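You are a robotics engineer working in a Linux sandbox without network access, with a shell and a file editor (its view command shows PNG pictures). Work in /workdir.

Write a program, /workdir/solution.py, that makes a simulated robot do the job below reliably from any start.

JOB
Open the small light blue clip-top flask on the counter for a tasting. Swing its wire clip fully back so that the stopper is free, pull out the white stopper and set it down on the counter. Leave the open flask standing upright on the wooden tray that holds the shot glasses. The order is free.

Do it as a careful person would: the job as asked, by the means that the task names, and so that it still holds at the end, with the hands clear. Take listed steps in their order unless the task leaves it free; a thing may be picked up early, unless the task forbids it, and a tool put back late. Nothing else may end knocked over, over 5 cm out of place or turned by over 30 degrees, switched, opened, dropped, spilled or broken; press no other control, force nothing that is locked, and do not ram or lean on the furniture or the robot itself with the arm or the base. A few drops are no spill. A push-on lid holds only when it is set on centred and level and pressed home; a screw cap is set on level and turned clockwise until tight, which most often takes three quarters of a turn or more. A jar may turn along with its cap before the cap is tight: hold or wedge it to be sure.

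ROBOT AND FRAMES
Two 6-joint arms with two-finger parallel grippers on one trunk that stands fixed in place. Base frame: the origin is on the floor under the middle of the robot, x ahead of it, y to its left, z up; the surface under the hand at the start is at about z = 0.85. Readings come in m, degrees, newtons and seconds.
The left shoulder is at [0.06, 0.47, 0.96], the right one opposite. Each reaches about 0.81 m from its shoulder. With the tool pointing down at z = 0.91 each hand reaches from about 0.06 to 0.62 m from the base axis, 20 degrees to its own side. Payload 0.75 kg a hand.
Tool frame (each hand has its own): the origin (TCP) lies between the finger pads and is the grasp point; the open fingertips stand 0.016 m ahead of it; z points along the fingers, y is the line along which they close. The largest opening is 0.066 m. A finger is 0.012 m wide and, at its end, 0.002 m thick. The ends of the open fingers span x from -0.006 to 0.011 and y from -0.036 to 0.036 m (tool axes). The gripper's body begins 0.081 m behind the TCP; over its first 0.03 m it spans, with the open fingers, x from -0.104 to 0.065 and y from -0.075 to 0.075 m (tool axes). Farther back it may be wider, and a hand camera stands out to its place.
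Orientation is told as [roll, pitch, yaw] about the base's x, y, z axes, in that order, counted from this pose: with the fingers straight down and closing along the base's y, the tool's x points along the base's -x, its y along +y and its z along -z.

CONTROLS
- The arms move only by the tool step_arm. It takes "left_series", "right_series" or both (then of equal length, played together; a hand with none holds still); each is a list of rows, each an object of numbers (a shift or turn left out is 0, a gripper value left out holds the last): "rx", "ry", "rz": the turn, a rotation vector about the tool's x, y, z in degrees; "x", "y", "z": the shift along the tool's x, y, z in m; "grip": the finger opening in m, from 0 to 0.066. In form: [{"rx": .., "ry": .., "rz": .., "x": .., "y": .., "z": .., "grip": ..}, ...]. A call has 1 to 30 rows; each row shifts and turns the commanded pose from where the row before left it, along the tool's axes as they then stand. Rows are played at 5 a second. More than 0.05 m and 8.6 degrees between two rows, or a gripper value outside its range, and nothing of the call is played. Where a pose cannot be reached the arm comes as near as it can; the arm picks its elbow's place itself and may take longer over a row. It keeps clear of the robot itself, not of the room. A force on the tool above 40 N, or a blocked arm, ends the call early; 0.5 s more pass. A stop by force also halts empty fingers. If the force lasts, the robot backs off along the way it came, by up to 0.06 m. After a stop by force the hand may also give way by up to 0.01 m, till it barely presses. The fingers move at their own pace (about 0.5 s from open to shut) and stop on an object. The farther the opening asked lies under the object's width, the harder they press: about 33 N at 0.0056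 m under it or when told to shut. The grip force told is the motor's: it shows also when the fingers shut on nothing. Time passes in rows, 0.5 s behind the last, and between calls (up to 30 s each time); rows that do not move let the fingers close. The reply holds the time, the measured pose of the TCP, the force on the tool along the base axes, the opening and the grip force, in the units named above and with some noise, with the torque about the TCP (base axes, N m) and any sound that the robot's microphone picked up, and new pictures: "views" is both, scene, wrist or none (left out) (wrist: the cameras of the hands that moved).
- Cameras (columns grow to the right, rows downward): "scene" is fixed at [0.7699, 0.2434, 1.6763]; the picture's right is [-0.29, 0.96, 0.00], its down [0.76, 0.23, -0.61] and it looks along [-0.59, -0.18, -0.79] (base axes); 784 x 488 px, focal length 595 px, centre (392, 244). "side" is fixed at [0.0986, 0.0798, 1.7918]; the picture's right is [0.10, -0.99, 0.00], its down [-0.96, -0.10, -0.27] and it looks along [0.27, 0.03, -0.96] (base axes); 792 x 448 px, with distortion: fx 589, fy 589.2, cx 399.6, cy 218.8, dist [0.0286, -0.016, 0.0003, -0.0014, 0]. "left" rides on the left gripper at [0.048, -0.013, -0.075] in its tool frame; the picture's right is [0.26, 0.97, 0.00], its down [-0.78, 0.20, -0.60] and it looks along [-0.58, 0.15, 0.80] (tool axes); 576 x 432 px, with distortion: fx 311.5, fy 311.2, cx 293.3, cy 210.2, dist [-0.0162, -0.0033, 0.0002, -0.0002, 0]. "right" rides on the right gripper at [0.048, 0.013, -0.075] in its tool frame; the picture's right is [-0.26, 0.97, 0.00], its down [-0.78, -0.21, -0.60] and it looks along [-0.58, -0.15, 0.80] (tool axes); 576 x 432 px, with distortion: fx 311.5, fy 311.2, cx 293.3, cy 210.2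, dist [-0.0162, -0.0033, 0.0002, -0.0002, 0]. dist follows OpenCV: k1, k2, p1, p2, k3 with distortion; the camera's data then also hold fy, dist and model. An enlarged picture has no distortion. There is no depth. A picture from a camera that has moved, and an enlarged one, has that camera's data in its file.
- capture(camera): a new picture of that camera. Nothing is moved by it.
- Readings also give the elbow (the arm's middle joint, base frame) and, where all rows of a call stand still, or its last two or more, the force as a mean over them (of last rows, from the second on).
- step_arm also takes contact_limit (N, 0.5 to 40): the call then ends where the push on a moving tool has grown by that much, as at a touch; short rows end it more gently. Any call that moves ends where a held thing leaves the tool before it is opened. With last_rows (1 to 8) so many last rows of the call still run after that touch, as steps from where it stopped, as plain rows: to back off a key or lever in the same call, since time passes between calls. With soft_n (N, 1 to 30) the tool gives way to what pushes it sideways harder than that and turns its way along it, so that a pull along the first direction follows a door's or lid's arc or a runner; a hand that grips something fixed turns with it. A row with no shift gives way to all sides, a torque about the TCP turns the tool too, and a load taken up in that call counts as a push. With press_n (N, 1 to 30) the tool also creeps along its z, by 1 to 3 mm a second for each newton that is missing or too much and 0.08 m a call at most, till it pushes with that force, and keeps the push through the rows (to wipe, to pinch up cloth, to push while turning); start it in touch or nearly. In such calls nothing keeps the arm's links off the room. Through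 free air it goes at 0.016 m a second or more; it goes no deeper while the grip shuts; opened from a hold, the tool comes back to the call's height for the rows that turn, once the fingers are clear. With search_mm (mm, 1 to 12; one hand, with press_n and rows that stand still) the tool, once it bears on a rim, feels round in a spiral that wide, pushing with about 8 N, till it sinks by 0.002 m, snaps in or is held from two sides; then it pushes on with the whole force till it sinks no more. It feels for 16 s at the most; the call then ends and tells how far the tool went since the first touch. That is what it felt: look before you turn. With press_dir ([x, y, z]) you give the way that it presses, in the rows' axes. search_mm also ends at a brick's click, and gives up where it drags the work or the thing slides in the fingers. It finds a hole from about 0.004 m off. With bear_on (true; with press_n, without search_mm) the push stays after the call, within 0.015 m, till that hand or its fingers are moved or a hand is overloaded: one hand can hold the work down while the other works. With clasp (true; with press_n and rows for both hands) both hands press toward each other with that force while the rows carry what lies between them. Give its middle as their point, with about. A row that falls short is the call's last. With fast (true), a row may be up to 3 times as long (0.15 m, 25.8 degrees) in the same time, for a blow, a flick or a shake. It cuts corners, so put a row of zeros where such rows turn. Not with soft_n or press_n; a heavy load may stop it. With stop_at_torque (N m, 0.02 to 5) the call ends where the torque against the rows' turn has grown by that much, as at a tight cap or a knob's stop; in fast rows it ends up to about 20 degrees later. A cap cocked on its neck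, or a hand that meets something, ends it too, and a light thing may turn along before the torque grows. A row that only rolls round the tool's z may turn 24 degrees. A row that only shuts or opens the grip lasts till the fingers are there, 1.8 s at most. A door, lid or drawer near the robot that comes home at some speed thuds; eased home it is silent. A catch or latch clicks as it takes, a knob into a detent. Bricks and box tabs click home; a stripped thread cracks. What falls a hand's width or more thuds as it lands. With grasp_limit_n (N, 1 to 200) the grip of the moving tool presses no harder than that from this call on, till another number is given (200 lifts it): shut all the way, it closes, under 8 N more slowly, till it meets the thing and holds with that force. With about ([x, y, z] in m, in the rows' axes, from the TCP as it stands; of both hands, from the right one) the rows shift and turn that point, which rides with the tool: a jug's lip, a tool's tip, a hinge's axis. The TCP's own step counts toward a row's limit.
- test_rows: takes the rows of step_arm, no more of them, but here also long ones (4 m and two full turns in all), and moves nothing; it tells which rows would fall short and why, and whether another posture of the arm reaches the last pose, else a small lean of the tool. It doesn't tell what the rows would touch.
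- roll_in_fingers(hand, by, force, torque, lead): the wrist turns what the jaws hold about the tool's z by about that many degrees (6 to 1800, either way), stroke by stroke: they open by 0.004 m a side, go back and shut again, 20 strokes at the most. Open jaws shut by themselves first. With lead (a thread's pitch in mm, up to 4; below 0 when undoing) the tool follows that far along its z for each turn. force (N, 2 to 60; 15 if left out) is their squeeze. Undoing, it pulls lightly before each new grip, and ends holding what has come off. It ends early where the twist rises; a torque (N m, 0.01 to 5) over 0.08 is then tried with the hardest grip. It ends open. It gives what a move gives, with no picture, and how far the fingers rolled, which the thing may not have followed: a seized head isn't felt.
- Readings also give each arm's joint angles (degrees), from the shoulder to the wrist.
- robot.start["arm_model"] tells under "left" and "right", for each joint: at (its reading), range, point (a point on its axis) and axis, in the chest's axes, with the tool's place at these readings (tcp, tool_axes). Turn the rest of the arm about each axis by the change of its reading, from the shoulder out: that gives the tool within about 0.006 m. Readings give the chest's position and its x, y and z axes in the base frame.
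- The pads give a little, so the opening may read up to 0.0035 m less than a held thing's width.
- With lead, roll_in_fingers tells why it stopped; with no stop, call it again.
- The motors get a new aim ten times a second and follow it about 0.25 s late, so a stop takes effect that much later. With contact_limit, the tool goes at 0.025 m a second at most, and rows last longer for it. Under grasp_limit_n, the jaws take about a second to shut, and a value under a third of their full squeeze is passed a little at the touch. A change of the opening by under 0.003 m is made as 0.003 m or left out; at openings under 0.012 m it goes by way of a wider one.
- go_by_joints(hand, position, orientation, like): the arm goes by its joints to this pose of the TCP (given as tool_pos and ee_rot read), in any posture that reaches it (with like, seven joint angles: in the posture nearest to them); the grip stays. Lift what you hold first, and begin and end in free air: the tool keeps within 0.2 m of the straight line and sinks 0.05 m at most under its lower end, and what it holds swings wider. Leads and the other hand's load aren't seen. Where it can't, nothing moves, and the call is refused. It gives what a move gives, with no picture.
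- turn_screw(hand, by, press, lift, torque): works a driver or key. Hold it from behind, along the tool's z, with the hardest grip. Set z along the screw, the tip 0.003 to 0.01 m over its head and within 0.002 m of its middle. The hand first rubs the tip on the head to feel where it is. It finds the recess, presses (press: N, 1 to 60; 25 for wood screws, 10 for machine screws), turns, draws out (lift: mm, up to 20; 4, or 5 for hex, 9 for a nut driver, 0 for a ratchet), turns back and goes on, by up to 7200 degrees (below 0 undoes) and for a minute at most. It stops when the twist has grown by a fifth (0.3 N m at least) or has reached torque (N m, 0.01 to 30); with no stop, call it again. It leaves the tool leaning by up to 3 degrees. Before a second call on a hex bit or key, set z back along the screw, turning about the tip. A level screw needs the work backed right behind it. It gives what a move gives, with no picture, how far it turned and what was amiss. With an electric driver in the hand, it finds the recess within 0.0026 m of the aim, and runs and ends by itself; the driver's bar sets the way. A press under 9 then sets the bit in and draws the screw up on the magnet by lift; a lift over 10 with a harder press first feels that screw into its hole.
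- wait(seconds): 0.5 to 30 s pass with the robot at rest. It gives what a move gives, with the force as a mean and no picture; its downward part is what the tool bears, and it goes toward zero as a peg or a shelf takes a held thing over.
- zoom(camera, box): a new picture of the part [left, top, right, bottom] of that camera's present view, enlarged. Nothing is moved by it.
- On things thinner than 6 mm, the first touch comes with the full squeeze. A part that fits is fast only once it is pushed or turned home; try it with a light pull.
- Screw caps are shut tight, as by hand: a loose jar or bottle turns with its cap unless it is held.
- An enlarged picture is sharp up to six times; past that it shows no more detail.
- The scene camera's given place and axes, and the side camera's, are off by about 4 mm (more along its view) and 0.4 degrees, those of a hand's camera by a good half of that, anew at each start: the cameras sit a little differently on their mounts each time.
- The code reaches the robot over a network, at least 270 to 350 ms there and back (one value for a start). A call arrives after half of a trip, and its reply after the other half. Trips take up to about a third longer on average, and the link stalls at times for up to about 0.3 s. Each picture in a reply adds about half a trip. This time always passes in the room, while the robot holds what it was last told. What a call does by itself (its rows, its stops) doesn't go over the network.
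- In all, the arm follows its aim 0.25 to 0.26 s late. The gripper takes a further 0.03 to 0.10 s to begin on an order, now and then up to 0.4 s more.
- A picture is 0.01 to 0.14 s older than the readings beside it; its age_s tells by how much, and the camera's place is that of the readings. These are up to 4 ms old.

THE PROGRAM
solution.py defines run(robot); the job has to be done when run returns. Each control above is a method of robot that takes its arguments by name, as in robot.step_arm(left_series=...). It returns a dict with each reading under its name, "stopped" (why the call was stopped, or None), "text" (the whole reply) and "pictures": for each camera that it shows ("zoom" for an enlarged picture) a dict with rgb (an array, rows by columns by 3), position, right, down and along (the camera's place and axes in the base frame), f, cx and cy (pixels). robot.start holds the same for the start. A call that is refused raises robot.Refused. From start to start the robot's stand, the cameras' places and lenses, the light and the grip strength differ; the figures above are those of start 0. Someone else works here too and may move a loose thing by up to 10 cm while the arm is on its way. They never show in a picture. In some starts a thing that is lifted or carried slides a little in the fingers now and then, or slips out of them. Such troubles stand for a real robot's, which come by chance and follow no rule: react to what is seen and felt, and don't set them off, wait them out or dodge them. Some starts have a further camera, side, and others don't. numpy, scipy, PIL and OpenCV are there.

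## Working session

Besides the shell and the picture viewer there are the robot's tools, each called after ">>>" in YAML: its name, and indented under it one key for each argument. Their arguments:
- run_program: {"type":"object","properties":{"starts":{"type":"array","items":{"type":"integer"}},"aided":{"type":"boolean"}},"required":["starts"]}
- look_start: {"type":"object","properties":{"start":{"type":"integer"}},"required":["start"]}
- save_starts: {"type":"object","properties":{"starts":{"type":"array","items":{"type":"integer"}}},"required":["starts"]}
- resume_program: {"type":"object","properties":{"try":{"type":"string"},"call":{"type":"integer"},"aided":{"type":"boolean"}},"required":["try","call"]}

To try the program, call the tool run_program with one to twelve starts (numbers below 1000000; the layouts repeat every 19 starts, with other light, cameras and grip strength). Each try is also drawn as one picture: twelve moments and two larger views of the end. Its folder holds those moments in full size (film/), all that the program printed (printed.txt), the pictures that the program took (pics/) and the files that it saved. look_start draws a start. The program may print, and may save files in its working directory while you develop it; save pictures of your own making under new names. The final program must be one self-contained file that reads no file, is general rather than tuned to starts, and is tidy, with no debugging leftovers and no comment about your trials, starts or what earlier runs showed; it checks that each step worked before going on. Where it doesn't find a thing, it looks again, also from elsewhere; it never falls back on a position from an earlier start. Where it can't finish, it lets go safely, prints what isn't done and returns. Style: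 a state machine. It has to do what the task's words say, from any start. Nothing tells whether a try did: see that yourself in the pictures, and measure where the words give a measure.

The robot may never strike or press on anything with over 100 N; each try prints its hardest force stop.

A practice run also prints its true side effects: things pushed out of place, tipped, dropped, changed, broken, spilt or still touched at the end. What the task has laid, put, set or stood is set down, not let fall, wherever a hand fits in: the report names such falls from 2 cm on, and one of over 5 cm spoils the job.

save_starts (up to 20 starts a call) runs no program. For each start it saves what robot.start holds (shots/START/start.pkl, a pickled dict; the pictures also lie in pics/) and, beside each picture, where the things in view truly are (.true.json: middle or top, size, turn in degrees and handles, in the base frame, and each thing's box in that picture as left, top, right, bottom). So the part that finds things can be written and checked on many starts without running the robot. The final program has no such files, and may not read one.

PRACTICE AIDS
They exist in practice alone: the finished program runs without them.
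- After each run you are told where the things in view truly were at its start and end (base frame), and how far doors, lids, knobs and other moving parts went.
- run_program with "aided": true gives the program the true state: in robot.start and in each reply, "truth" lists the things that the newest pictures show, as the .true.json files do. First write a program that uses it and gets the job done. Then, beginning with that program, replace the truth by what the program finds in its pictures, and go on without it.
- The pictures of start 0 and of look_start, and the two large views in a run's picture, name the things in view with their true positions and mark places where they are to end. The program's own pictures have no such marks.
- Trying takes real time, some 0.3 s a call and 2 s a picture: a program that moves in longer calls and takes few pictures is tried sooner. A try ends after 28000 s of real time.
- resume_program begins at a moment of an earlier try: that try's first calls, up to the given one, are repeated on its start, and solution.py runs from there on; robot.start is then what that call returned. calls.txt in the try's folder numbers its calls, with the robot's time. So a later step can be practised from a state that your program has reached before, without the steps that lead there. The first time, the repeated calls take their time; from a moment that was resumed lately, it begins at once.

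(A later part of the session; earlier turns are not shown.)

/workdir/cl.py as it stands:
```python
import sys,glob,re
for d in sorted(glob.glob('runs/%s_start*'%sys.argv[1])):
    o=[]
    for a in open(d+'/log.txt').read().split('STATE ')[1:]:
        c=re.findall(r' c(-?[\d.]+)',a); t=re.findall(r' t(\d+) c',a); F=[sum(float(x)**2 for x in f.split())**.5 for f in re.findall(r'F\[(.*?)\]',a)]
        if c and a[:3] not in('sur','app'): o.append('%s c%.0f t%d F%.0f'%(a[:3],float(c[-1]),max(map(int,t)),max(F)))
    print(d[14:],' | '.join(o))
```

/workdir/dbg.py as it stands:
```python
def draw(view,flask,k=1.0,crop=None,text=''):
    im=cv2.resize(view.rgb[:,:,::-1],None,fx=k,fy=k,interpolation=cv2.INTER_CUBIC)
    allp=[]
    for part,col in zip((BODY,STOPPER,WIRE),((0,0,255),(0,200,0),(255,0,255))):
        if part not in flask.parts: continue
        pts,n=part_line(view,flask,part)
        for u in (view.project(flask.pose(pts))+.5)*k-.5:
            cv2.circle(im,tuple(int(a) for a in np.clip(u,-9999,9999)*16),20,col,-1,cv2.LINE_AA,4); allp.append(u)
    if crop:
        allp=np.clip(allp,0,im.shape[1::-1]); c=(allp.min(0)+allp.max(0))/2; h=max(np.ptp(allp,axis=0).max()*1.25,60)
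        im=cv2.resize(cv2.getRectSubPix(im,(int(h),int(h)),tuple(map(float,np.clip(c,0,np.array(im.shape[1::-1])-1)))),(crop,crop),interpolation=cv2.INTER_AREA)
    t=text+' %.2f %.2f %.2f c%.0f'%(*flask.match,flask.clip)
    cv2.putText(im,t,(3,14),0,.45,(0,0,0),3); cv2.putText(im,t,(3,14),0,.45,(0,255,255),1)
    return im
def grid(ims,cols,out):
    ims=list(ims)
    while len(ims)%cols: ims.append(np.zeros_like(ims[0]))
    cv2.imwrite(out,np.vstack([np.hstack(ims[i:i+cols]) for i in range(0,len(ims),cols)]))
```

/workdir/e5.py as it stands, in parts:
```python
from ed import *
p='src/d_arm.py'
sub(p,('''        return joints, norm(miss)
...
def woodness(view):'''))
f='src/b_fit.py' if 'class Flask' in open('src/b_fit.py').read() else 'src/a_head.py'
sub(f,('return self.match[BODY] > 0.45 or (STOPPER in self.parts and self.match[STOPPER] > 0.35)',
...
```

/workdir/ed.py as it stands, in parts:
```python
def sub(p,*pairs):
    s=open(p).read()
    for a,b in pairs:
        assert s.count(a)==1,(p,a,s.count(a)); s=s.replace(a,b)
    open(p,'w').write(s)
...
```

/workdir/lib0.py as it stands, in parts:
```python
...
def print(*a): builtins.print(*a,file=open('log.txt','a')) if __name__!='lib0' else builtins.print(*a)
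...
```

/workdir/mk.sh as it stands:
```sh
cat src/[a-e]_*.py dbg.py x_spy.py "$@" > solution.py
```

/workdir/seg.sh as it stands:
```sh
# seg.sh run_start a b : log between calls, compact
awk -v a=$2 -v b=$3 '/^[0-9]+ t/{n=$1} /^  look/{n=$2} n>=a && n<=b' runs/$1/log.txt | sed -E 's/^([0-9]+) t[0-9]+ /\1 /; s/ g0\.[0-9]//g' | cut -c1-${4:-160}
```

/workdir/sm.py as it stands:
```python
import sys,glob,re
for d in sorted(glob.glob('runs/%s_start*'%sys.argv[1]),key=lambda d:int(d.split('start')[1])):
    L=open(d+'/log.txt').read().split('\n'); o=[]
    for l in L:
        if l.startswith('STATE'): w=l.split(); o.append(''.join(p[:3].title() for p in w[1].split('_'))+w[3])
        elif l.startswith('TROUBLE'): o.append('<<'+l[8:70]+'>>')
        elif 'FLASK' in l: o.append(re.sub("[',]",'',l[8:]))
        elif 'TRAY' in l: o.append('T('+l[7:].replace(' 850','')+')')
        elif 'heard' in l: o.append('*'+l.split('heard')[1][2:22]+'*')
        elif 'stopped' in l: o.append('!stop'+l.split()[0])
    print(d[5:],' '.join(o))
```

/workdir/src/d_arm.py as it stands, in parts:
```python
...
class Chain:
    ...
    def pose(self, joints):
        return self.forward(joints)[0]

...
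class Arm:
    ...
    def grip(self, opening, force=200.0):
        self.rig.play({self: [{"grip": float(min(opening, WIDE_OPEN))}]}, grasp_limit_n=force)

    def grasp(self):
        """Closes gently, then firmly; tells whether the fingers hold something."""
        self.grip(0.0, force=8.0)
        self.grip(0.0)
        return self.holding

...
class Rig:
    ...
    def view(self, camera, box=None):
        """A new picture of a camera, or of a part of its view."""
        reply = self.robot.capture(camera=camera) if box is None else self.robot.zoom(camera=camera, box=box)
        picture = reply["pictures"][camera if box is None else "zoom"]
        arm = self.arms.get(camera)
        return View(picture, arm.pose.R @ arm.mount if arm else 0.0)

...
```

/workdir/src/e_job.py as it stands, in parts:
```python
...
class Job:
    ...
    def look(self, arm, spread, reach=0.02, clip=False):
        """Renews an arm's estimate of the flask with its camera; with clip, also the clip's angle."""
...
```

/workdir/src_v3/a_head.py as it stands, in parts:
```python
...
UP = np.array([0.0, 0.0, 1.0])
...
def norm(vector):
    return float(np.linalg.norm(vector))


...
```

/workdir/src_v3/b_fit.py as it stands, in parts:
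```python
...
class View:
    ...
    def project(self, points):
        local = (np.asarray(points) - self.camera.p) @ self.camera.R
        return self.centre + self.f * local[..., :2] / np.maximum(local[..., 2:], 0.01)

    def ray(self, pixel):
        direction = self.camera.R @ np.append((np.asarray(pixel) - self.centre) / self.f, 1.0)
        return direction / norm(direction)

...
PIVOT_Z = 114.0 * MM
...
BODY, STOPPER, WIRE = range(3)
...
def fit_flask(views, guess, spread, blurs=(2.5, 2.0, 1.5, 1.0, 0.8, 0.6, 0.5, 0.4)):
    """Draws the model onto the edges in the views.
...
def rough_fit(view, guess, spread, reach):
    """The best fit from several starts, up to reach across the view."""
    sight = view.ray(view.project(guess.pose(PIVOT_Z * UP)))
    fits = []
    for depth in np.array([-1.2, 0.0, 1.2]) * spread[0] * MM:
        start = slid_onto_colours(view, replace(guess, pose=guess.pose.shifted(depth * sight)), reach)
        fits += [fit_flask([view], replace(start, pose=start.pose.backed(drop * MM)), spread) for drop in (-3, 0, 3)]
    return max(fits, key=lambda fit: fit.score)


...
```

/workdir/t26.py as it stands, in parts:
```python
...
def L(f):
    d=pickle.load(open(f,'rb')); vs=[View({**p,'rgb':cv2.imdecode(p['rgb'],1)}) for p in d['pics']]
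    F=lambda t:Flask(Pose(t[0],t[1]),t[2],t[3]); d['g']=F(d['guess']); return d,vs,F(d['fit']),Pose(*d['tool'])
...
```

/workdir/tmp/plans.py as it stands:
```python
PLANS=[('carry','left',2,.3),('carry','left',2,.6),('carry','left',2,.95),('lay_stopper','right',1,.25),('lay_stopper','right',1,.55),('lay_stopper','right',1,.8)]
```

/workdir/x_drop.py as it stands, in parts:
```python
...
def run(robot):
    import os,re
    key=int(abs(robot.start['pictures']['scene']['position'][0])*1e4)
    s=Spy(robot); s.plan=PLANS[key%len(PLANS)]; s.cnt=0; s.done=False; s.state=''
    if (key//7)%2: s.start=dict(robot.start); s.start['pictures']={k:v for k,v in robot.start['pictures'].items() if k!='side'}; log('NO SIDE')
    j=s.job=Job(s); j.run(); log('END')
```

```bash
cd /workdir && for r in 039 040; do python3 sm.py $r; python3 cl.py $r; done; sh seg.sh 039_start48 17 75 150 | grep -v "^  look" | sed 's/ s\[.*//' | awk 'NR%2==0'; cp -r src src_v4
```

```text
039_start48 Sur0 T(476 194 0) (442 -52 850 -157 t0 53 89 55) App6 (442 -52 850 -157 t0 53 89 56) HolBod17 Car30 T(476 194 0) SteFla54 PulSto71 <<pull_stopper the right camera does not find the flask where it>> Rec85 Sur100 T(476 194 0) (434 139 859 -143 t0 63 89 52) App106 (434 139 859 -143 t0 63 89 52) HolBod117 !stop124 <<hold_body stopped in row 1 (left hand): the held thing left th>> Rec125 Sur132 T(476 194 0) (436 141 859 -146 t0 62 89 45) App138 (436 141 859 -146 t0 62 89 45) HolBod149 PulSto160 *pop* LaySto180 LeaFla199
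48 hol c85 t1 F16 | car c84 t4 F18 | ste c83 t2 F18 | pul c83 t1 F21 | rec c84 t2 F19 | hol c84 t1 F13 | rec c84 t1 F14 | hol c84 t1 F13 | pul c84 t1 F23 | lay c84 t1 F10 | lea c84 t1 F17
040_start44 Sur0 T(430 202 0) (384 -14 874 44 t90 78 40 11) StaUp6 DraNea6 Sur38 T(430 202 0) (342 -116 871 141 t88 79 58 17) StaUp44 Sur91 T(430 202 0) (400 -43 850 -156 t0 46 87 29) App97 (400 -43 850 -156 t0 46 87 29) HolBod108 Pre118 SwiCli124 Car145 T(428 202 0) SteFla170 PulSto185 *pop* LaySto205 LeaFla225
44 dra c56 t91 F25 | sta c56 t90 F19 | hol c56 t0 F18 | pre c56 t0 F14 | swi c85 t0 F20 | car c85 t3 F21 | ste c85 t2 F17 | pul c85 t1 F21 | lay c85 t0 F12 | lea c85 t0 F16
18 L3 [448 -28 951] j(89 94 23 -105) F[-10 11 5] w66.0 | f[441 -51 920] y-67 t0 c84.9
24 L2 [450 -37 949] j(87 92 22 -102) F[-10 10 4] w66.0 | f[441 -51 920] y-67 t0 c84.9
28 L2 [449 -38 950] j(87 92 22 -102) F[-7 7 2] w25.6 g32.3 | f[441 -51 920] y-67 t1 c84.9
30 L2 [450 -39 950] j(87 94 23 -104) F[4 -2 8] w25.6 g32.5 | f[441 -52 920] y-67 t1 c85.0
31 GO right 302 -270 1109 j 22 -28 0 116 32 66 -54 
34 L9 [450 -37 1026] j(81 64 25 -72) F[2 -3 -11] w25.6 g32.1 | f[444 -50 996] y-66 t1 c85.0
38 L18 [443 153 1031] j(115 81 26 -92) F[16 -7 -3] w25.6 g32.3 | f[437 141 996] y-56 t4 c84.1
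41 L5 [442 155 994] j(119 98 26 -111) F[1 0 4] w25.6 g31.5 | f[435 142 961] y-56 t3 c84.1
45 L2 [443 153 975] j(121 109 27 -123) F[1 -1 5] w25.6 g31.9 | f[436 139 942] y-55 t2 c84.1
47 L2 [441 154 970] j(122 111 28 -125) F[0 -2 6] w25.6 g31.5 | f[434 139 937] y-56 t2 c84.1
49 L2 [442 153 964] j(122 113 28 -128) F[0 -1 5] w25.6 g32.1 | f[435 139 930] y-56 t2 c84.1
51 L2 [443 153 962] j(122 115 29 -130) F[-0 -1 8] w25.6 g31.6 | f[435 138 929] y-56 t2 c84.1
  SIGHT 437 131 859
55 L5 [444 152 962] j(122 117 29 -131) F[0 1 -4] w25.6 g31.4 | f[436 138 929] y-55 t2 c84.2
57 L2 [444 153 962] j(122 116 29 -131) F[0 -0 -4] w65.6 | f[434 139 929] y-53 t1 c83.4
63 L2 [439 157 961] j(124 116 28 -131) F[-10 9 0] w65.6 | f[433 139 929] y-53 t0 c83.4
65 L2 [440 156 958] j(124 118 28 -133) F[1 -2 6] w65.6 | f[433 139 929] y-53 t0 c83.4
69 L2 [438 155 957] j(124 117 28 -132) F[-0 1 4] w25.8 g32.1 | f[432 139 929] y-56 t1 c83.4
71 L2 [440 154 956] j(124 120 29 -135) F[0 0 10] w25.6 g32.1 | f[434 138 929] y-56 t1 c83.4
  SIGHT 432 132 859
75 R28 [404 51 1018] j(91 95 20 -103) F[2 3 4] w40.0 | f[434 138 929] y-56 t1 c83.4
```

```bash
cd /workdir && sh seg.sh 039_start48 72 100 150 | sed 's/ s\[.*//' ; echo; sh seg.sh 039_start48 117 126 170; cat t36.py; python3 t36.py 039_start48:77 039_start48:80 039_start48:85
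```

```text
74 R2 [302 -269 1109] j(116 32 66 -54) F[10 2 5] w40.0 | f[434 138 929] y-56 t1 c83.4
75 R28 [404 51 1018] j(91 95 20 -103) F[2 3 4] w40.0 | f[434 138 929] y-56 t1 c83.4
  look 77 r d [-1.7 13.5 5.6] r [0.7 1.4 -1.4] m 64 69 47 clip 83 tool [80.5 56.7 153.7] h-149
78 R5 [416 104 1017] j(76 76 17 -82) F[-9 -16 2] w40.0 | f[434 138 929] y-56 t1 c83.4
  look 80 r d [0.1 -3.4 -3.3] r [-0.1 0.4 -4.9] m 82 65 53 clip 83 tool [34.0 23.4 155.6] h-144
81 R5 [428 135 1010] j(64 62 18 -67) F[-13 -17 2] w40.0 | f[434 138 929] y-56 t1 c83.4
82 R2 [426 136 1015] j(64 65 18 -70) F[12 15 -6] w40.0 | f[434 138 929] y-56 t1 c83.4
83 R2 [428 135 1013] j(64 63 18 -68) F[-8 -8 4] w40.0 | f[434 138 929] y-56 t1 c83.4
  look 85 r d [0.0 0.0 0.0] r [0.0 0.0 0.0] m 82 65 53 clip 83 tool [6.7 4.5 151.4] h-144
TROUBLE pull_stopper the right camera does not find the flask where it was
STATE recover call 85
86 L5 [441 154 957] j(124 120 29 -136) F[2 -1 2] w25.6 g32.0 R5 [427 135 1012] j(64 63 18 -68) F[-2 1 -0] w40.0 | f[435 138 930] y-56 t1 c83.5
87 R2 [427 135 1012] j(64 63 18 -68) F[-0 1 -0] w40.0 | f[435 138 930] y-56 t1 c83.5
88 R2 [427 135 1012] j(64 63 18 -68) F[-3 -3 -1] w48.0 | f[435 138 930] y-56 t1 c83.5
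89 R2 [427 135 1012] j(64 63 18 -68) F[-3 -1 -2] w66.0 | f[435 138 930] y-56 t1 c83.5
90 R8 [398 66 1070] j(83 69 20 -75) F[11 15 -3] w66.0 | f[435 138 930] y-56 t1 c83.5
91 GO right 304 -268 1112 j 22 -27 0 115 32 66 -54 
92 L2 [441 155 956] j(123 117 28 -132) F[7 -2 -9] w25.6 g32.0 | f[434 139 929] y-56 t0 c83.5
93 L2 [441 156 956] j(124 119 29 -134) F[-2 0 7] w25.6 g31.5 | f[435 140 929] y-56 t1 c83.5
94 L2 [442 156 956] j(124 119 29 -134) F[0 1 10] w25.6 g32.2 | f[435 140 929] y-56 t1 c83.5
95 L2 [442 155 956] j(124 120 30 -135) F[-2 1 12] w25.6 g31.8 | f[436 139 929] y-56 t1 c83.5
96 L5 [442 155 956] j(124 120 30 -135) F[1 3 -3] w25.6 g31.4 | f[436 139 929] y-56 t1 c83.5
97 L2 [443 155 957] j(124 120 30 -136) F[2 0 -0] w33.6 | f[437 141 929] y-54 t2 c83.5
98 L2 [443 155 956] j(124 120 29 -136) F[-1 2 -3] w65.6 | f[436 141 929] y-54 t0 c83.5
99 L11 [398 213 1068] j(126 78 31 -92) F[2 -4 -9] w65.6 | f[435 140 929] y-54 t0 c83.5
100 GO left 300 269 1104 j 22 -28 0 117 32 66 -54 
STATE survey call 100

  look 117 l d [2.5 -4.2 0.0] r [-0.4 -0.4 7.3] m 76 66 52 clip 81 tool [-8.5 -38.6 115.5] h78
STATE hold_body call 117
118 L3 [438 162 958] j(126 124 32 -140) F[-9 7 3] w65.6 | f[435 140 929] y-54 t0 c83.5 s[438 142 1000] 0 
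  look 120 l d [-0.7 0.1 -1.8] r [3.3 2.3 -3.2] m 73 50 55 clip 81 tool [-2.1 -14.3 94.4] h81
121 L2 [442 158 957] j(125 124 31 -140) F[-10 8 4] w65.6 | f[435 140 929] y-54 t0 c83.5 s[438 142 1000] 0 
  look 123 l d [-0.4 0.7 -0.5] r [-0.1 0.3 -0.6] m 73 53 52 clip 81 tool [-2.3 -7.4 93.8] h82
124 L2 [442 157 956] j(125 124 31 -140) F[-3 1 -1] w26.0 g9.1 | f[435 141 929] y-56 t1 c83.5 s[438 142 1001] 1 stopped in row 1 (left hand): the held thing left the tool;
125 GO left 443 158 957 j 29 10 0 125 124 31 -140 
TROUBLE hold_body stopped in row 1 (left hand): the held thing left the tool; the commanded pose is now the measured one
STATE recover call 125
126 L2 [443 158 957] j(125 124 31 -140) F[3 -3 -3] w26.0 g8.5 R2 [306 -272 1112] j(115 30 66 -54) F[-9 -5 -9] w66.0 | f[436 141 929] y-56 t1 c83.5 s[438 143 1001] 1 
from t26 import *
def replay(f,**over):
    d,vs,old,tool=L(f); g=d['g']
    arm=types.SimpleNamespace(flask=g,side=d['side'],holding=d["opening"]<0.035)
    job=types.SimpleNamespace(parts=(BODY,) if d['out'] else (BODY,STOPPER),clip=g.clip,rig=types.SimpleNamespace(view=lambda c:vs[0],close_up=lambda *a:vs[1]))
    k={**d['k'],**over}; spread=k.pop('spread',d['spread'])
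    try: fl=Job.look(job,arm,spread,**k)
    except Trouble as e: print(e); fl=g
    return fl,vs,g
if __name__=='__main__':
    ims=[]
    for f in sys.argv[1:]:
        r,n=f.split(':'); d,vs,old,tool=L('runs/%s/look%03d.pkl'%(r,int(n))); g=d['g']; parts=(BODY,) if d['out'] else (BODY,STOPPER)
        ims.append(draw(vs[0],g,2,400,'guess'))
        fl=rough_fit(vs[0],Flask(g.pose,g.clip,parts),d['spread'],d['k'].get('reach',.02)); ims.append(draw(vs[0],replace(fl,parts=parts+(WIRE,)),2,400,'rough'))
        fl=fit_flask(vs,fl,d['spread'],(1.5,1,.7,.5,.4)); ims.append(draw(vs[1],replace(fl,parts=parts+(WIRE,)),2,400,'fine'))
        fl=fit_clip(vs,fl); ims.append(draw(vs[1],fl,2,400,'clip'))
    grid(ims,4,'tmp/m.png')
```

View /workdir/tmp/m.png

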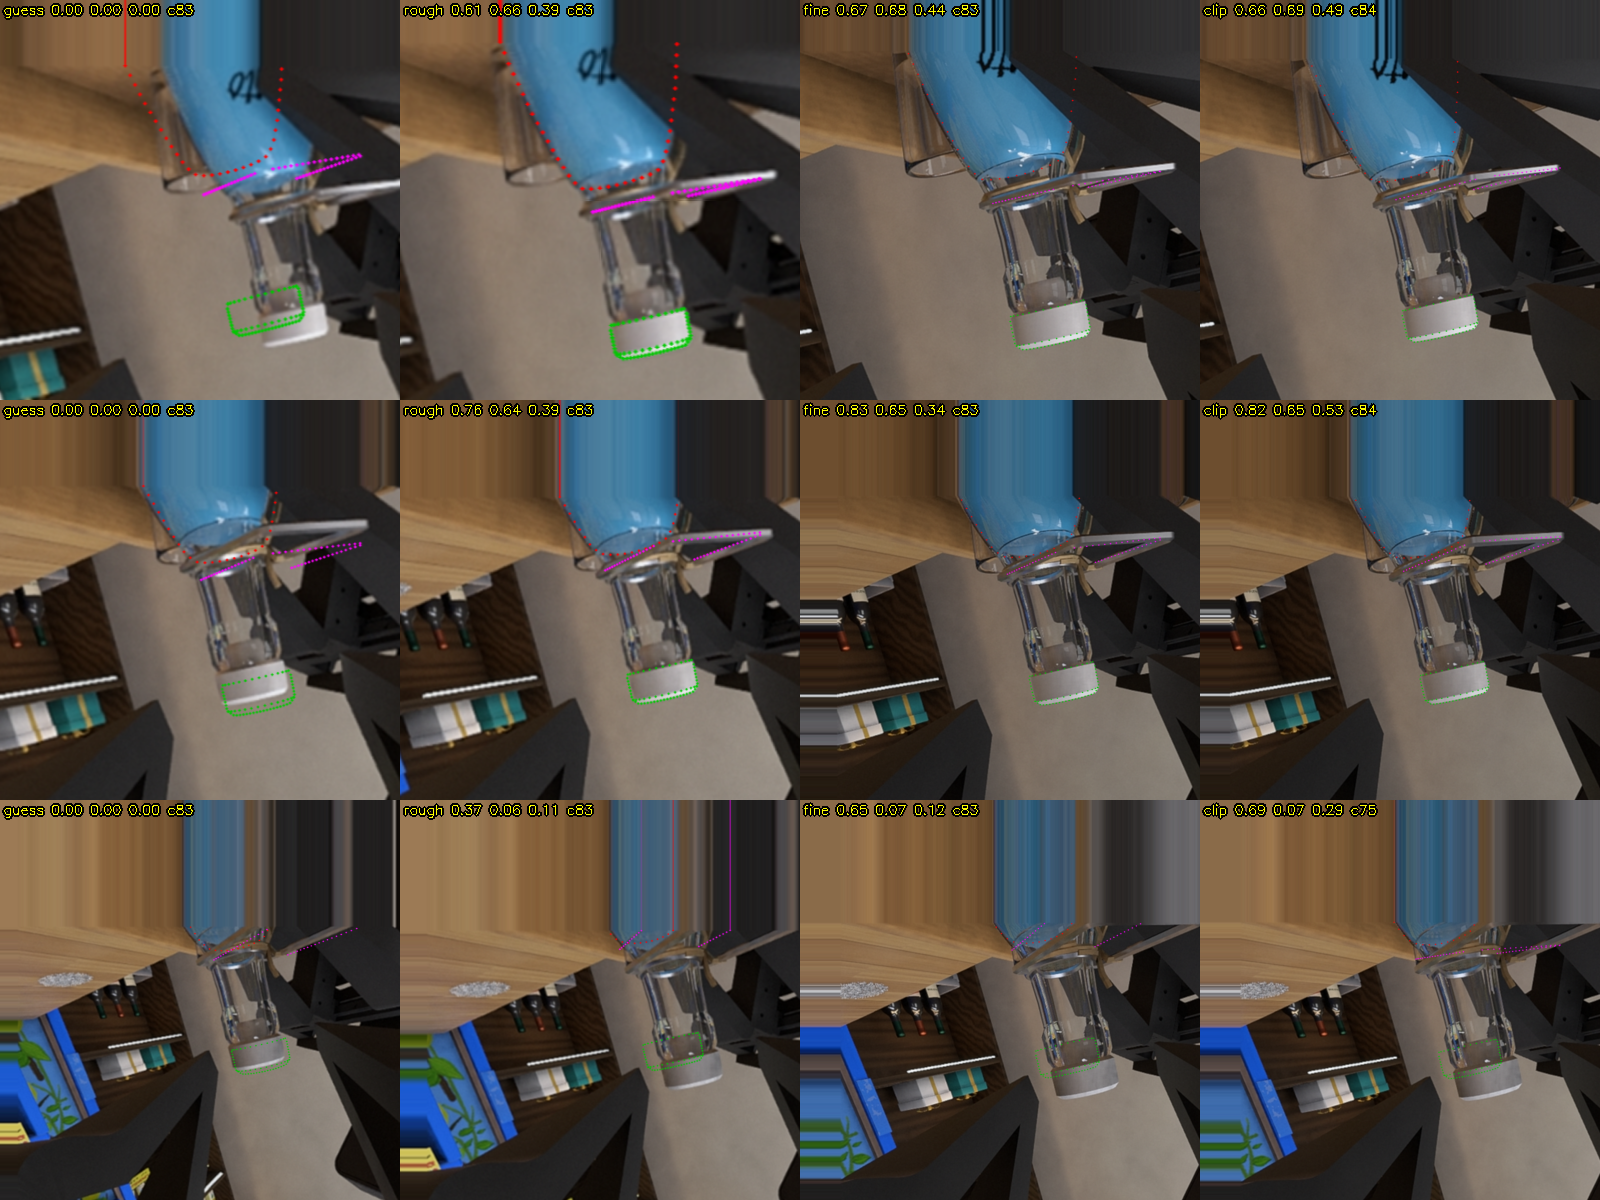

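```bash
cd /workdir && python3 - <<'EOF'
from ed import *
sub('src/b_fit.py',
('''    """The best fit from several starts, up to reach across the view."""
    sight = view.ray(view.project(guess.pose(PIVOT_Z * UP)))
    fits = []
''','''    """The best fit from the guess itself and from several starts up to reach across the view."""
    sight = view.ray(view.project(guess.pose(PIVOT_Z * UP)))
    fits = [fit_flask([view], guess, spread)]
'''))
sub('src/d_arm.py',
('''        self.grip(0.0, force=8.0)
        self.grip(0.0)
''','''        for force in (8.0, 200.0):
            with suppress(Trouble):
                self.grip(0.0, force)
'''))
EOF
cat t26.py | head -20; cat > t42.py <<'EOF'
from t26 import *
import re,multiprocessing as mp
def one(f):
    d,vs,old,tool=L(f); g=d['g']
    arm=types.SimpleNamespace(flask=g,side=d['side'],holding=d["opening"]<0.035)
    job=types.SimpleNamespace(misses=[],parts=(BODY,) if d['out'] else (BODY,STOPPER),clip=g.clip,rig=types.SimpleNamespace(view=lambda c:vs[0],close_up=lambda *a:vs[1]))
    try: fl=Job.look(job,arm,d['spread'],**d['k'])
    except Trouble as e: return f,99,None,0,d['side'],0
    return f,norm(fl.top-old.top)*1000,np.round(fl.match,2),job.clip-old.clip,d['side'],fl.match[STOPPER]
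if __name__=='__main__':
    fs=sorted(sum([glob.glob('runs/%s_start*/look*.pkl'%r) for r in sys.argv[1:]],[]))
    R=mp.Pool(2).map(one,fs,8); print(len(R))
    for r in R:
        if r[1]>1.5 or abs(r[3])>3 or (r[4]=='right' and r[5]<.4): print(r[0][5:],'%.1f'%r[1],r[2],'%.0f'%r[3],r[4])
EOF
time OMP_NUM_THREADS=1 python3 t42.py 035 037 039 040
```

```text
from util import *; globals().update(src()); exec(open('dbg.py').read())
import pickle,re,sys,time,types,sol
from multiprocessing import Pool
np.set_printoptions(suppress=True,linewidth=200,precision=1)
def L(f):
    d=pickle.load(open(f,'rb')); vs=[View({**p,'rgb':cv2.imdecode(p['rgb'],1)}) for p in d['pics']]
    F=lambda t:Flask(Pose(t[0],t[1]),t[2],t[3]); d['g']=F(d['guess']); return d,vs,F(d['fit']),Pose(*d['tool'])
def truths(run):
    T={}; last=None
    for l in open(run+'/log.txt'):
        m=re.search(r'f\[(\S+) (\S+) (\S+)\] y(-?\d+) t(\d+) c(-?[\d.]+) s\[(\S+) (\S+) (\S+)\]',l)
        if m: last=np.array([float(a) for a in m.groups()])
        if l.startswith('STATE'): st=l.split()[1]
        m=re.match(r'  look (\d+)',l)
        if m: T[int(m[1])]=(st,last)
    return T
def one(a):
    run,side=a; out=[]; fl=None; prev=None
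    for n,(st,t) in truths(run).items():
        if t is None or n>260: continue
264
035_start44/look164.pkl 0.1 [0.8 0.4 0.1] 0 right
035_start44/look172.pkl 0.0 [0.8 0.3 0. ] 0 right
035_start44/look220.pkl 2.6 [0.8 0.5 0.5] -1 left
037_start44/look012.pkl 0.0 [0.8 0.4 0.1] 0 right
037_start44/look059.pkl 0.0 [0.8 0.3 0. ] 0 right
037_start44/look107.pkl 4.9 [0.6 0.6 0.5] -4 left
037_start44/look238.pkl 7.0 [0.6 0.7 0.4] -0 right
039_start48/look085.pkl 2.5 [0.4 0.5 0.5] 0 right
040_start44/look012.pkl 0.0 [0.8 0.3 0. ] 0 right
040_start44/look059.pkl 0.0 [0.8 0.2 0.1] 0 right
real	2m18.977s
user	4m31.590s
sys	0m2.161s
```

```bash
cd /workdir && grep -h -A7 "look 238 " runs/037_start44/log.txt | cut -c1-140; grep -h -A5 "look 107 " runs/037_start44/log.txt | cut -c1-140; python3 t36.py 037_start44:238 037_start44:107 035_start44:220
```

```text
  look 238 r d [5.8 -6.1 -2.0] r [4.4 1.3 6.4] m 48 66 40 clip 20 tool [7.9 24.8 181.2] h-98
239 t780 R3 [388 -58 1019] F[17 12 1] w40.0 g0.1 | f[404 -38 920] y-82 t0 c21.1 s[407 -38 992] 0 
240 t781 R2 [387 -58 1018] F[-1 -1 6] w39.9 g0.1 | f[404 -38 920] y-82 t0 c21.1 s[407 -38 992] 0 
241 t782 R2 [388 -57 1018] F[2 -0 10] w39.8 g0.2 | f[404 -38 920] y-82 t0 c21.1 s[408 -38 991] 0 
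242 t784 R3 [387 -57 1020] F[0 -1 -9] w40.0 g0.1 | f[404 -38 920] y-82 t0 c21.1 s[408 -38 991] 0 
243 t785 R3 [382 -58 1019] F[17 12 2] w40.0 g0.0 | f[404 -38 920] y-82 t0 c21.1 s[408 -38 991] 0 
244 t787 R3 [376 -56 1017] F[17 12 1] w40.0 g0.1 | f[404 -38 920] y-82 t0 c24.4 s[408 -38 991] 0 
245 t788 R3 [370 -53 1012] F[15 12 1] w40.0 g0.9 | f[404 -38 920] y-82 t0 c33.0 s[408 -38 991] 0 
  look 107 l d [-1.8 7.0 -1.0] r [-1.6 0.0 4.7] m 58 56 45 clip 77 tool [-0.7 -29.6 117.2] h93
STATE hold_body call 107
108 t588 L3 [409 -32 948] F[4 -1 6] w65.5 g0.1 | f[404 -42 920] y-103 t0 c71.5 s[407 -43 991] 0 
  look 110 l d [1.3 5.3 -2.9] r [2.3 0.7 -1.9] m 75 47 52 clip 77 tool [1.2 -11.7 96.2] h100
111 t591 L2 [408 -35 945] F[-13 14 3] w65.5 g0.0 | f[404 -42 920] y-103 t0 c71.5 s[407 -43 991] 0 
  look 113 l d [-0.1 0.4 -0.3] r [0.1 -0.1 -0.2] m 75 46 50 clip 77 tool [1.8 -8.3 93.2] h100
```

View /workdir/tmp/m.png

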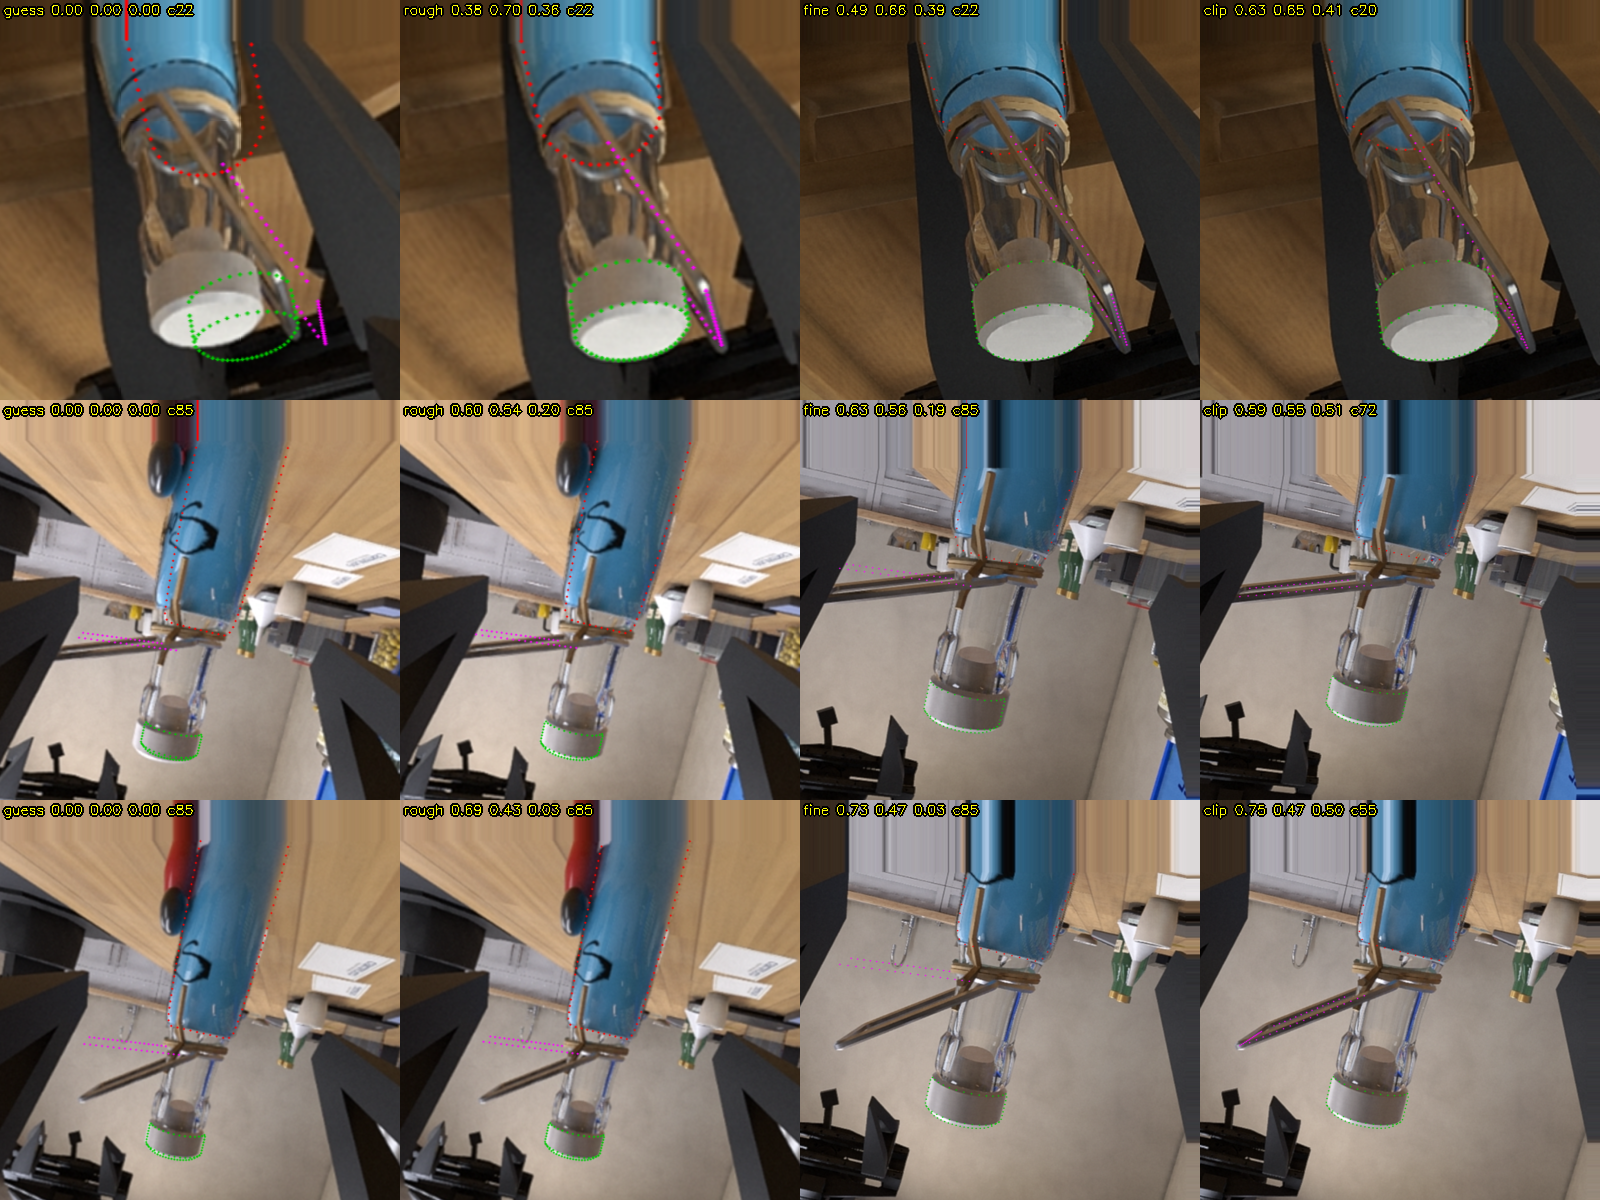

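```bash
cd /workdir && echo "PLANS=[('carry','left',2,.3),('carry','left',2,.6),('carry','left',2,.95)]" > tmp/plans.py && sed -i 's/j=s.job=Job(s); j.run()/j=s.job=Job(s); j.MOST_VISITS=6; j.run()/' x_drop.py && sh mk.sh x_drop.py tmp/plans.py && python3 -c "import solution"
```

```text
(no output)
```

>>> run_program:
  starts: [6,2,14,16,19,17]
  aided: true

```text
start 6: the program ran to its end; ended at 492 s after 326 calls; force stops 0; side effects: flask blue tipped; picture: runs/041_start6/film.png
truly, at the start (base frame, m): wire clip middle [0.39, -0.06, 0.988], turned to 0.0 degrees (shut 0.0, open 85.0); blue clip top flask middle [0.386, -0.06, 0.92], turned -90.0 degrees; wooden tray middle [0.43, 0.2, 0.881], turned -90.0 degrees; bottle stopper middle [0.39, -0.06, 0.991], turned -90.0 degrees; kitchen scale tare button middle [0.504, -0.805, 0.869], slid to -0.0 (shut 0.0, open 0.002); shot glass middle [0.39, 0.31, 0.889], turned -90.0 degrees; ceramic tasting cup middle [0.53, -0.6, 0.879], turned -90.0 degrees; kitchen scale middle [0.59, -0.75, 0.859], turned -90.0 degrees; funnel middle [0.53, -0.96, 0.912], turned -60.0 degrees; shot glass middle [0.49, 0.31, 0.889], turned -90.0 degrees; certificate card middle [0.55, -0.5, 0.85], its own corners [[0.508, -0.439, 0.85], [0.516, -0.566, 0.85], [0.592, -0.561, 0.85], [0.583, -0.434, 0.85]], 100% lying open; screw cap middle [0.53, -1.1, 1.01], turned -90.0 degrees; second top base unit drawer middle [0.429, -0.955, 0.735], slid to 0.0 (shut 0.0, open 0.475)
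truly, at the end (base frame, m): wire clip middle [0.456, -0.094, 0.886], turned to 72.4 degrees (shut 0.0, open 85.0); blue clip top flask middle [0.422, -0.132, 0.867], turned -44.0 degrees; wooden tray middle [0.43, 0.2, 0.881], turned -90.0 degrees; shot glass middle [0.39, 0.31, 0.889], turned -90.0 degrees; shot glass middle [0.49, 0.31, 0.889], turned -90.0 degrees; bottle stopper middle [0.471, -0.081, 0.862], turned -44.0 degrees; certificate card middle [0.53, -0.36, 0.85], its own corners [[0.499, -0.293, 0.85], [0.485, -0.419, 0.85], [0.561, -0.427, 0.85], [0.574, -0.301, 0.85]], 100% lying open; top base unit drawer middle [0.429, -0.405, 0.735], slid to 0.0 (shut 0.0, open 0.475); certificate card middle [0.55, -0.5, 0.85], its own corners [[0.508, -0.439, 0.85], [0.516, -0.566, 0.85], [0.592, -0.561, 0.85], [0.583, -0.434, 0.85]], 100% lying open
truly, parts that move: wire clip turns from 0 (shut) to 85 (open) degrees: 0 at the start, 0 to 85 on the way, 72.4 at the end; kitchen scale tare button slides from 0 (shut) to 2 (open) mm: -0 at the start, -0 to -0 on the way, -0 at the end; second top base unit drawer slides from 0 (shut) to 475 (open) mm: 0 at the start, 0 to 0 on the way, 0 at the end; top base unit drawer slides from 0 (shut) to 475 (open) mm: 0 at the start, 0 to 0 on the way, 0 at the end; second base unit drawer slides from 0 (shut) to 475 (open) mm: 0 at the start, 0 to 0 on the way, 0 at the end
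Not finished (made to drop): the stopper is not out; the stopper is not seen set down on the counter; the open flask is not left standing on the tray

start 2: the program ran to its end; ended at 700 s after 460 calls; force stops 0; side effects: flask blue tipped; flask blue was dropped, not set down; blue clip top flask was let fall 10 cm into its place; picture: runs/041_start2/film.png
truly, at the start (base frame, m): wire clip middle [0.44, -0.06, 0.988], turned to 0.0 degrees (shut 0.0, open 85.0); blue clip top flask middle [0.436, -0.06, 0.92], turned -90.0 degrees; wooden tray middle [0.48, 0.2, 0.881], turned -90.0 degrees; bottle stopper middle [0.44, -0.06, 0.991], turned -90.0 degrees; shot glass middle [0.44, 0.31, 0.889], turned -90.0 degrees; certificate card middle [0.58, -0.36, 0.85], its own corners [[0.549, -0.293, 0.85], [0.536, -0.419, 0.85], [0.611, -0.427, 0.85], [0.624, -0.301, 0.85]], 100% lying open; shot glass middle [0.54, 0.31, 0.889], turned -90.0 degrees
truly, at the end (base frame, m): wire clip middle [0.496, 0.194, 0.896], turned to 74.5 degrees (shut 0.0, open 85.0); blue clip top flask middle [0.473, 0.15, 0.876], turned -29.0 degrees; wooden tray middle [0.481, 0.2, 0.881], turned -90.0 degrees; shot glass middle [0.44, 0.31, 0.889], turned -90.0 degrees; bottle stopper middle [0.508, 0.212, 0.873], turned -29.0 degrees; shot glass middle [0.54, 0.31, 0.889], turned -90.0 degrees; certificate card middle [0.58, -0.36, 0.85], its own corners [[0.549, -0.293, 0.85], [0.536, -0.419, 0.85], [0.611, -0.427, 0.85], [0.624, -0.301, 0.85]], 100% lying open
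truly, parts that move: wire clip turns from 0 (shut) to 85 (open) degrees: 0 at the start, 0 to 85 on the way, 74.5 at the end
Not finished (the left arm does not reach [ 0.43 -0.13  1.02]): the stopper is not out; the stopper is not seen set down on the counter; the open flask is not left standing on the tray

start 14: the program ran to its end; ended at 485 s after 317 calls; force stops 0; side effects: none; picture: runs/041_start14/film.png
truly, at the start (base frame, m): wire clip middle [0.44, -0.06, 0.988], turned to 0.0 degrees (shut 0.0, open 85.0); blue clip top flask middle [0.436, -0.06, 0.92], turned -90.0 degrees; wooden tray middle [0.48, 0.2, 0.881], turned -90.0 degrees; bottle stopper middle [0.44, -0.06, 0.991], turned -90.0 degrees; shot glass middle [0.44, 0.31, 0.889], turned -90.0 degrees; shot glass middle [0.54, 0.31, 0.889], turned -90.0 degrees
truly, at the end (base frame, m): wire clip middle [0.426, 0.122, 0.975], turned to 83.8 degrees (shut 0.0, open 85.0); blue clip top flask middle [0.445, 0.131, 0.929], turned -64.0 degrees; wooden tray middle [0.48, 0.2, 0.881], turned -90.0 degrees; shot glass middle [0.44, 0.31, 0.889], turned -90.0 degrees; shot glass middle [0.54, 0.31, 0.889], turned -90.0 degrees; bottle stopper middle [0.424, -0.05, 0.858], turned -71.0 degrees; certificate card middle [0.58, -0.36, 0.85], its own corners [[0.549, -0.293, 0.85], [0.535, -0.419, 0.85], [0.611, -0.427, 0.85], [0.624, -0.301, 0.85]], 100% lying open
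truly, parts that move: wire clip turns from 0 (shut) to 85 (open) degrees: 0 at the start, 0 to 85 on the way, 83.8 at the end; top base unit drawer slides from 0 (shut) to 475 (open) mm: 0 at the start, 0 to 0 on the way, 0 at the end

start 16: the program ran to its end; ended at 717 s after 466 calls; force stops 0; side effects: tray was pushed out of place; picture: runs/041_start16/film.png
truly, at the start (base frame, m): wire clip middle [0.44, -0.06, 0.988], turned to 0.0 degrees (shut 0.0, open 85.0); blue clip top flask middle [0.436, -0.06, 0.92], turned -90.0 degrees; wooden tray middle [0.48, 0.2, 0.881], turned -90.0 degrees; bottle stopper middle [0.44, -0.06, 0.991], turned -90.0 degrees; shot glass middle [0.44, 0.31, 0.889], turned -90.0 degrees; shot glass middle [0.54, 0.31, 0.889], turned -90.0 degrees; certificate card middle [0.58, -0.36, 0.85], its own corners [[0.549, -0.293, 0.85], [0.536, -0.419, 0.85], [0.611, -0.427, 0.85], [0.624, -0.301, 0.85]], 100% lying open
truly, at the end (base frame, m): wire clip middle [0.449, 0.085, 0.975], turned to 85.0 degrees (shut 0.0, open 85.0); blue clip top flask middle [0.468, 0.093, 0.929], turned -69.0 degrees; wooden tray middle [0.477, 0.132, 0.881], turned -87.0 degrees; shot glass middle [0.43, 0.24, 0.889], turned -87.0 degrees; bottle stopper middle [0.412, -0.111, 0.858], turned -78.0 degrees; shot glass middle [0.53, 0.246, 0.889], turned -86.0 degrees; certificate card middle [0.58, -0.36, 0.85], its own corners [[0.549, -0.293, 0.85], [0.536, -0.419, 0.85], [0.611, -0.427, 0.85], [0.624, -0.301, 0.85]], 100% lying open
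truly, parts that move: wire clip turns from 0 (shut) to 85 (open) degrees: 0 at the start, 0 to 85 on the way, 85 at the end

start 19: the program ran to its end; ended at 731 s after 489 calls; force stops 0; side effects: none; picture: runs/041_start19/film.png
truly, at the start (base frame, m): wire clip middle [0.39, -0.06, 0.988], turned to 0.0 degrees (shut 0.0, open 85.0); blue clip top flask middle [0.386, -0.06, 0.92], turned -90.0 degrees; wooden tray middle [0.43, 0.2, 0.881], turned -90.0 degrees; bottle stopper middle [0.39, -0.06, 0.991], turned -90.0 degrees; kitchen scale tare button middle [0.504, -0.805, 0.869], slid to -0.0 (shut 0.0, open 0.002); ceramic tasting cup middle [0.53, -0.6, 0.879], turned -90.0 degrees; shot glass middle [0.39, 0.31, 0.889], turned -90.0 degrees; kitchen scale middle [0.59, -0.75, 0.859], turned -90.0 degrees; funnel middle [0.53, -0.96, 0.912], turned -60.0 degrees; shot glass middle [0.49, 0.31, 0.889], turned -90.0 degrees; certificate card middle [0.55, -0.5, 0.85], its own corners [[0.508, -0.439, 0.85], [0.517, -0.566, 0.85], [0.592, -0.561, 0.85], [0.583, -0.434, 0.85]], 100% lying open; screw cap middle [0.53, -1.1, 1.01], turned -90.0 degrees
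truly, at the end (base frame, m): wire clip middle [0.387, 0.146, 0.977], turned to 80.8 degrees (shut 0.0, open 85.0); blue clip top flask middle [0.405, 0.155, 0.929], turned -63.0 degrees; wooden tray middle [0.43, 0.2, 0.881], turned -90.0 degrees; shot glass middle [0.39, 0.31, 0.889], turned -90.0 degrees; shot glass middle [0.49, 0.31, 0.889], turned -90.0 degrees; bottle stopper middle [0.404, -0.049, 0.858], turned -70.0 degrees; certificate card middle [0.53, -0.36, 0.85], its own corners [[0.499, -0.293, 0.85], [0.486, -0.419, 0.85], [0.561, -0.427, 0.85], [0.574, -0.301, 0.85]], 100% lying open; certificate card middle [0.55, -0.5, 0.85], its own corners [[0.508, -0.439, 0.85], [0.517, -0.566, 0.85], [0.592, -0.561, 0.85], [0.583, -0.434, 0.85]], 100% lying open
truly, parts that move: wire clip turns from 0 (shut) to 85 (open) degrees: 0 at the start, 0 to 85 on the way, 80.8 at the end; kitchen scale tare button slides from 0 (shut) to 2 (open) mm: -0 at the start, -0 to -0 on the way, -0 at the end

start 17: the program ran to its end; ended at 574 s after 372 calls; force stops 0; side effects: none; picture: runs/041_start17/film.png
truly, at the start (base frame, m): wire clip middle [0.44, -0.06, 0.988], turned to 0.0 degrees (shut 0.0, open 85.0); blue clip top flask middle [0.436, -0.06, 0.92], turned -90.0 degrees; wooden tray middle [0.48, 0.2, 0.881], turned -90.0 degrees; bottle stopper middle [0.44, -0.06, 0.991], turned -90.0 degrees; shot glass middle [0.44, 0.31, 0.889], turned -90.0 degrees; shot glass middle [0.54, 0.31, 0.889], turned -90.0 degrees; certificate card middle [0.58, -0.36, 0.85], its own corners [[0.549, -0.293, 0.85], [0.536, -0.419, 0.85], [0.611, -0.427, 0.85], [0.624, -0.301, 0.85]], 100% lying open
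truly, at the end (base frame, m): wire clip middle [0.426, 0.123, 0.975], turned to 85.0 degrees (shut 0.0, open 85.0); blue clip top flask middle [0.444, 0.132, 0.929], turned -63.0 degrees; wooden tray middle [0.48, 0.209, 0.881], turned -89.0 degrees; shot glass middle [0.439, 0.318, 0.889], turned -89.0 degrees; shot glass middle [0.539, 0.319, 0.889], turned -89.0 degrees; bottle stopper middle [0.407, -0.036, 0.858], turned -68.0 degrees; certificate card middle [0.58, -0.36, 0.85], its own corners [[0.549, -0.293, 0.85], [0.536, -0.419, 0.85], [0.611, -0.427, 0.85], [0.624, -0.301, 0.85]], 100% lying open
truly, parts that move: wire clip turns from 0 (shut) to 85 (open) degrees: 0 at the start, 0 to 85 on the way, 85 at the end
```

```bash
cd /workdir && python3 sm.py 041 | sed -E 's/ Sur0.* Car([0-9]+) (\*thud\* )?(GO|!stop|<<carry made)/ Car\1 \3/' | sed -E 's/ App([0-9]+) \([^)]*\)/ App\1/g'; grep -H "MISHAP\|NO SIDE" runs/041*/log.txt
```

```text
041_start2 Car94 <<carry made to drop>> Rec105 Sur112 T(480 194 0) (432 90 865 175 t82 73 38 8) StaUp116 TurOnTra116 Sur176 T(480 194 0) (419 87 866 -96 t83 75 41 17) StaUp180 <<stand_up the left arm does not reach [ 0.43 -0.13  1.02]>> Rec204 Sur245 T(480 194 0) (423 87 867 -97 t83 75 41 18) StaUp249 <<stand_up the left arm does not reach [ 0.43 -0.13  1.02]>> Rec273 Sur316 T(480 194 0) (423 84 867 -97 t83 75 41 16) StaUp320 <<stand_up the left arm does not reach [ 0.43 -0.13  1.02]>> Rec344 Sur386 T(480 194 0) (427 82 866 -106 t83 75 41 21) StaUp390 <<stand_up the left arm does not reach [ 0.43 -0.13  1.02]>> Rec416
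041_start6 Sur0 T(430 196 0) (390 -57 850 -177 t0 48 77 44) App6 HolNec17 Pre27 RelCat33 HolBod59 SwiCli74 Car96 *thud, thud* <<carry made to drop>> Rec108 Sur115 T(430 196 0) (419 -78 867 -139 t85 78 51 7) StaUp121 DraNea121 Sur172 T(430 196 0) (371 -183 876 29 t91 75 60 2) StaUp177 DraNea177 Sur210 T(430 196 0) (366 -186 874 104 t91 75 60 4) StaUp215 DraNea215 Sur248 T(430 196 0) (367 -183 876 85 t91 75 60 4) StaUp253 DraNea253 Sur286 T(430 196 0) (370 -182 876 99 t91 75 61 2) StaUp291 DraNea291
041_start14 Car99 <<carry made to drop>> Rec111 Sur118 T(484 198 0) (425 89 863 104 t91 79 64 2) StaUp124 Sur173 T(484 198 0) (425 -40 850 -178 t0 58 64 36) App179 HolBod190 Pre200 SwiCli206 Car225 T(482 198 0) SteFla250 PulSto265 *pop* LaySto285 LeaFla308
041_start16 Car100 <<carry made to drop>> Rec111 Sur118 T(480 204 0) (428 152 866 124 t83 78 28 4) StaUp122 TurOnTra122 Sur185 T(480 204 0) (476 111 866 19 t89 75 36 2) StaUp189 *thud* Sur227 T(478 136 3) (369 -84 870 166 t96 46 59 5) StaUp231 Sur280 T(478 136 3) (404 -111 850 177 t0 53 59 7) App284 HolNec293 Pre307 RelCat312 HolBod336 SwiCli353 Car378 T(476 136 3) SteFla400 PulSto415 *pop* LaySto436 LeaFla457
041_start17 Car109 <<carry made to drop>> Rec121 Sur128 T(482 200 0) (459 1 869 -34 t92 75 54 24) StaUp134 DraNea134 Sur166 T(482 206 0) (350 -120 864 -7 t90 78 48 11) StaUp172 Sur226 T(482 208 0) (399 -39 850 -170 t0 34 91 34) App232 HolBod243 Pre253 SwiCli259 Car282 T(484 208 0) SteFla307 PulSto323 *pop* LaySto344 LeaFla363
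041_start19 Car266 <<carry made to drop>> Rec274 Sur284 T(434 202 0) (348 -31 859 -152 t90 76 50 6) StaUp290 Sur342 T(434 202 0) (389 -24 850 174 t0 36 93 21) App348 HolBod359 Pre369 SwiCli375 Car397 T(434 202 0) SteFla422 PulSto437 *pop* LaySto463 LeaFla480
runs/041_start14/log.txt:MISHAP ('carry', 'left', 2, 0.6)
runs/041_start16/log.txt:NO SIDE
runs/041_start16/log.txt:MISHAP ('carry', 'left', 2, 0.95)
runs/041_start17/log.txt:MISHAP ('carry', 'left', 2, 0.3)
runs/041_start19/log.txt:MISHAP ('carry', 'left', 2, 0.95)
runs/041_start2/log.txt:NO SIDE
runs/041_start2/log.txt:MISHAP ('carry', 'left', 2, 0.95)
runs/041_start6/log.txt:MISHAP ('carry', 'left', 2, 0.3)
```

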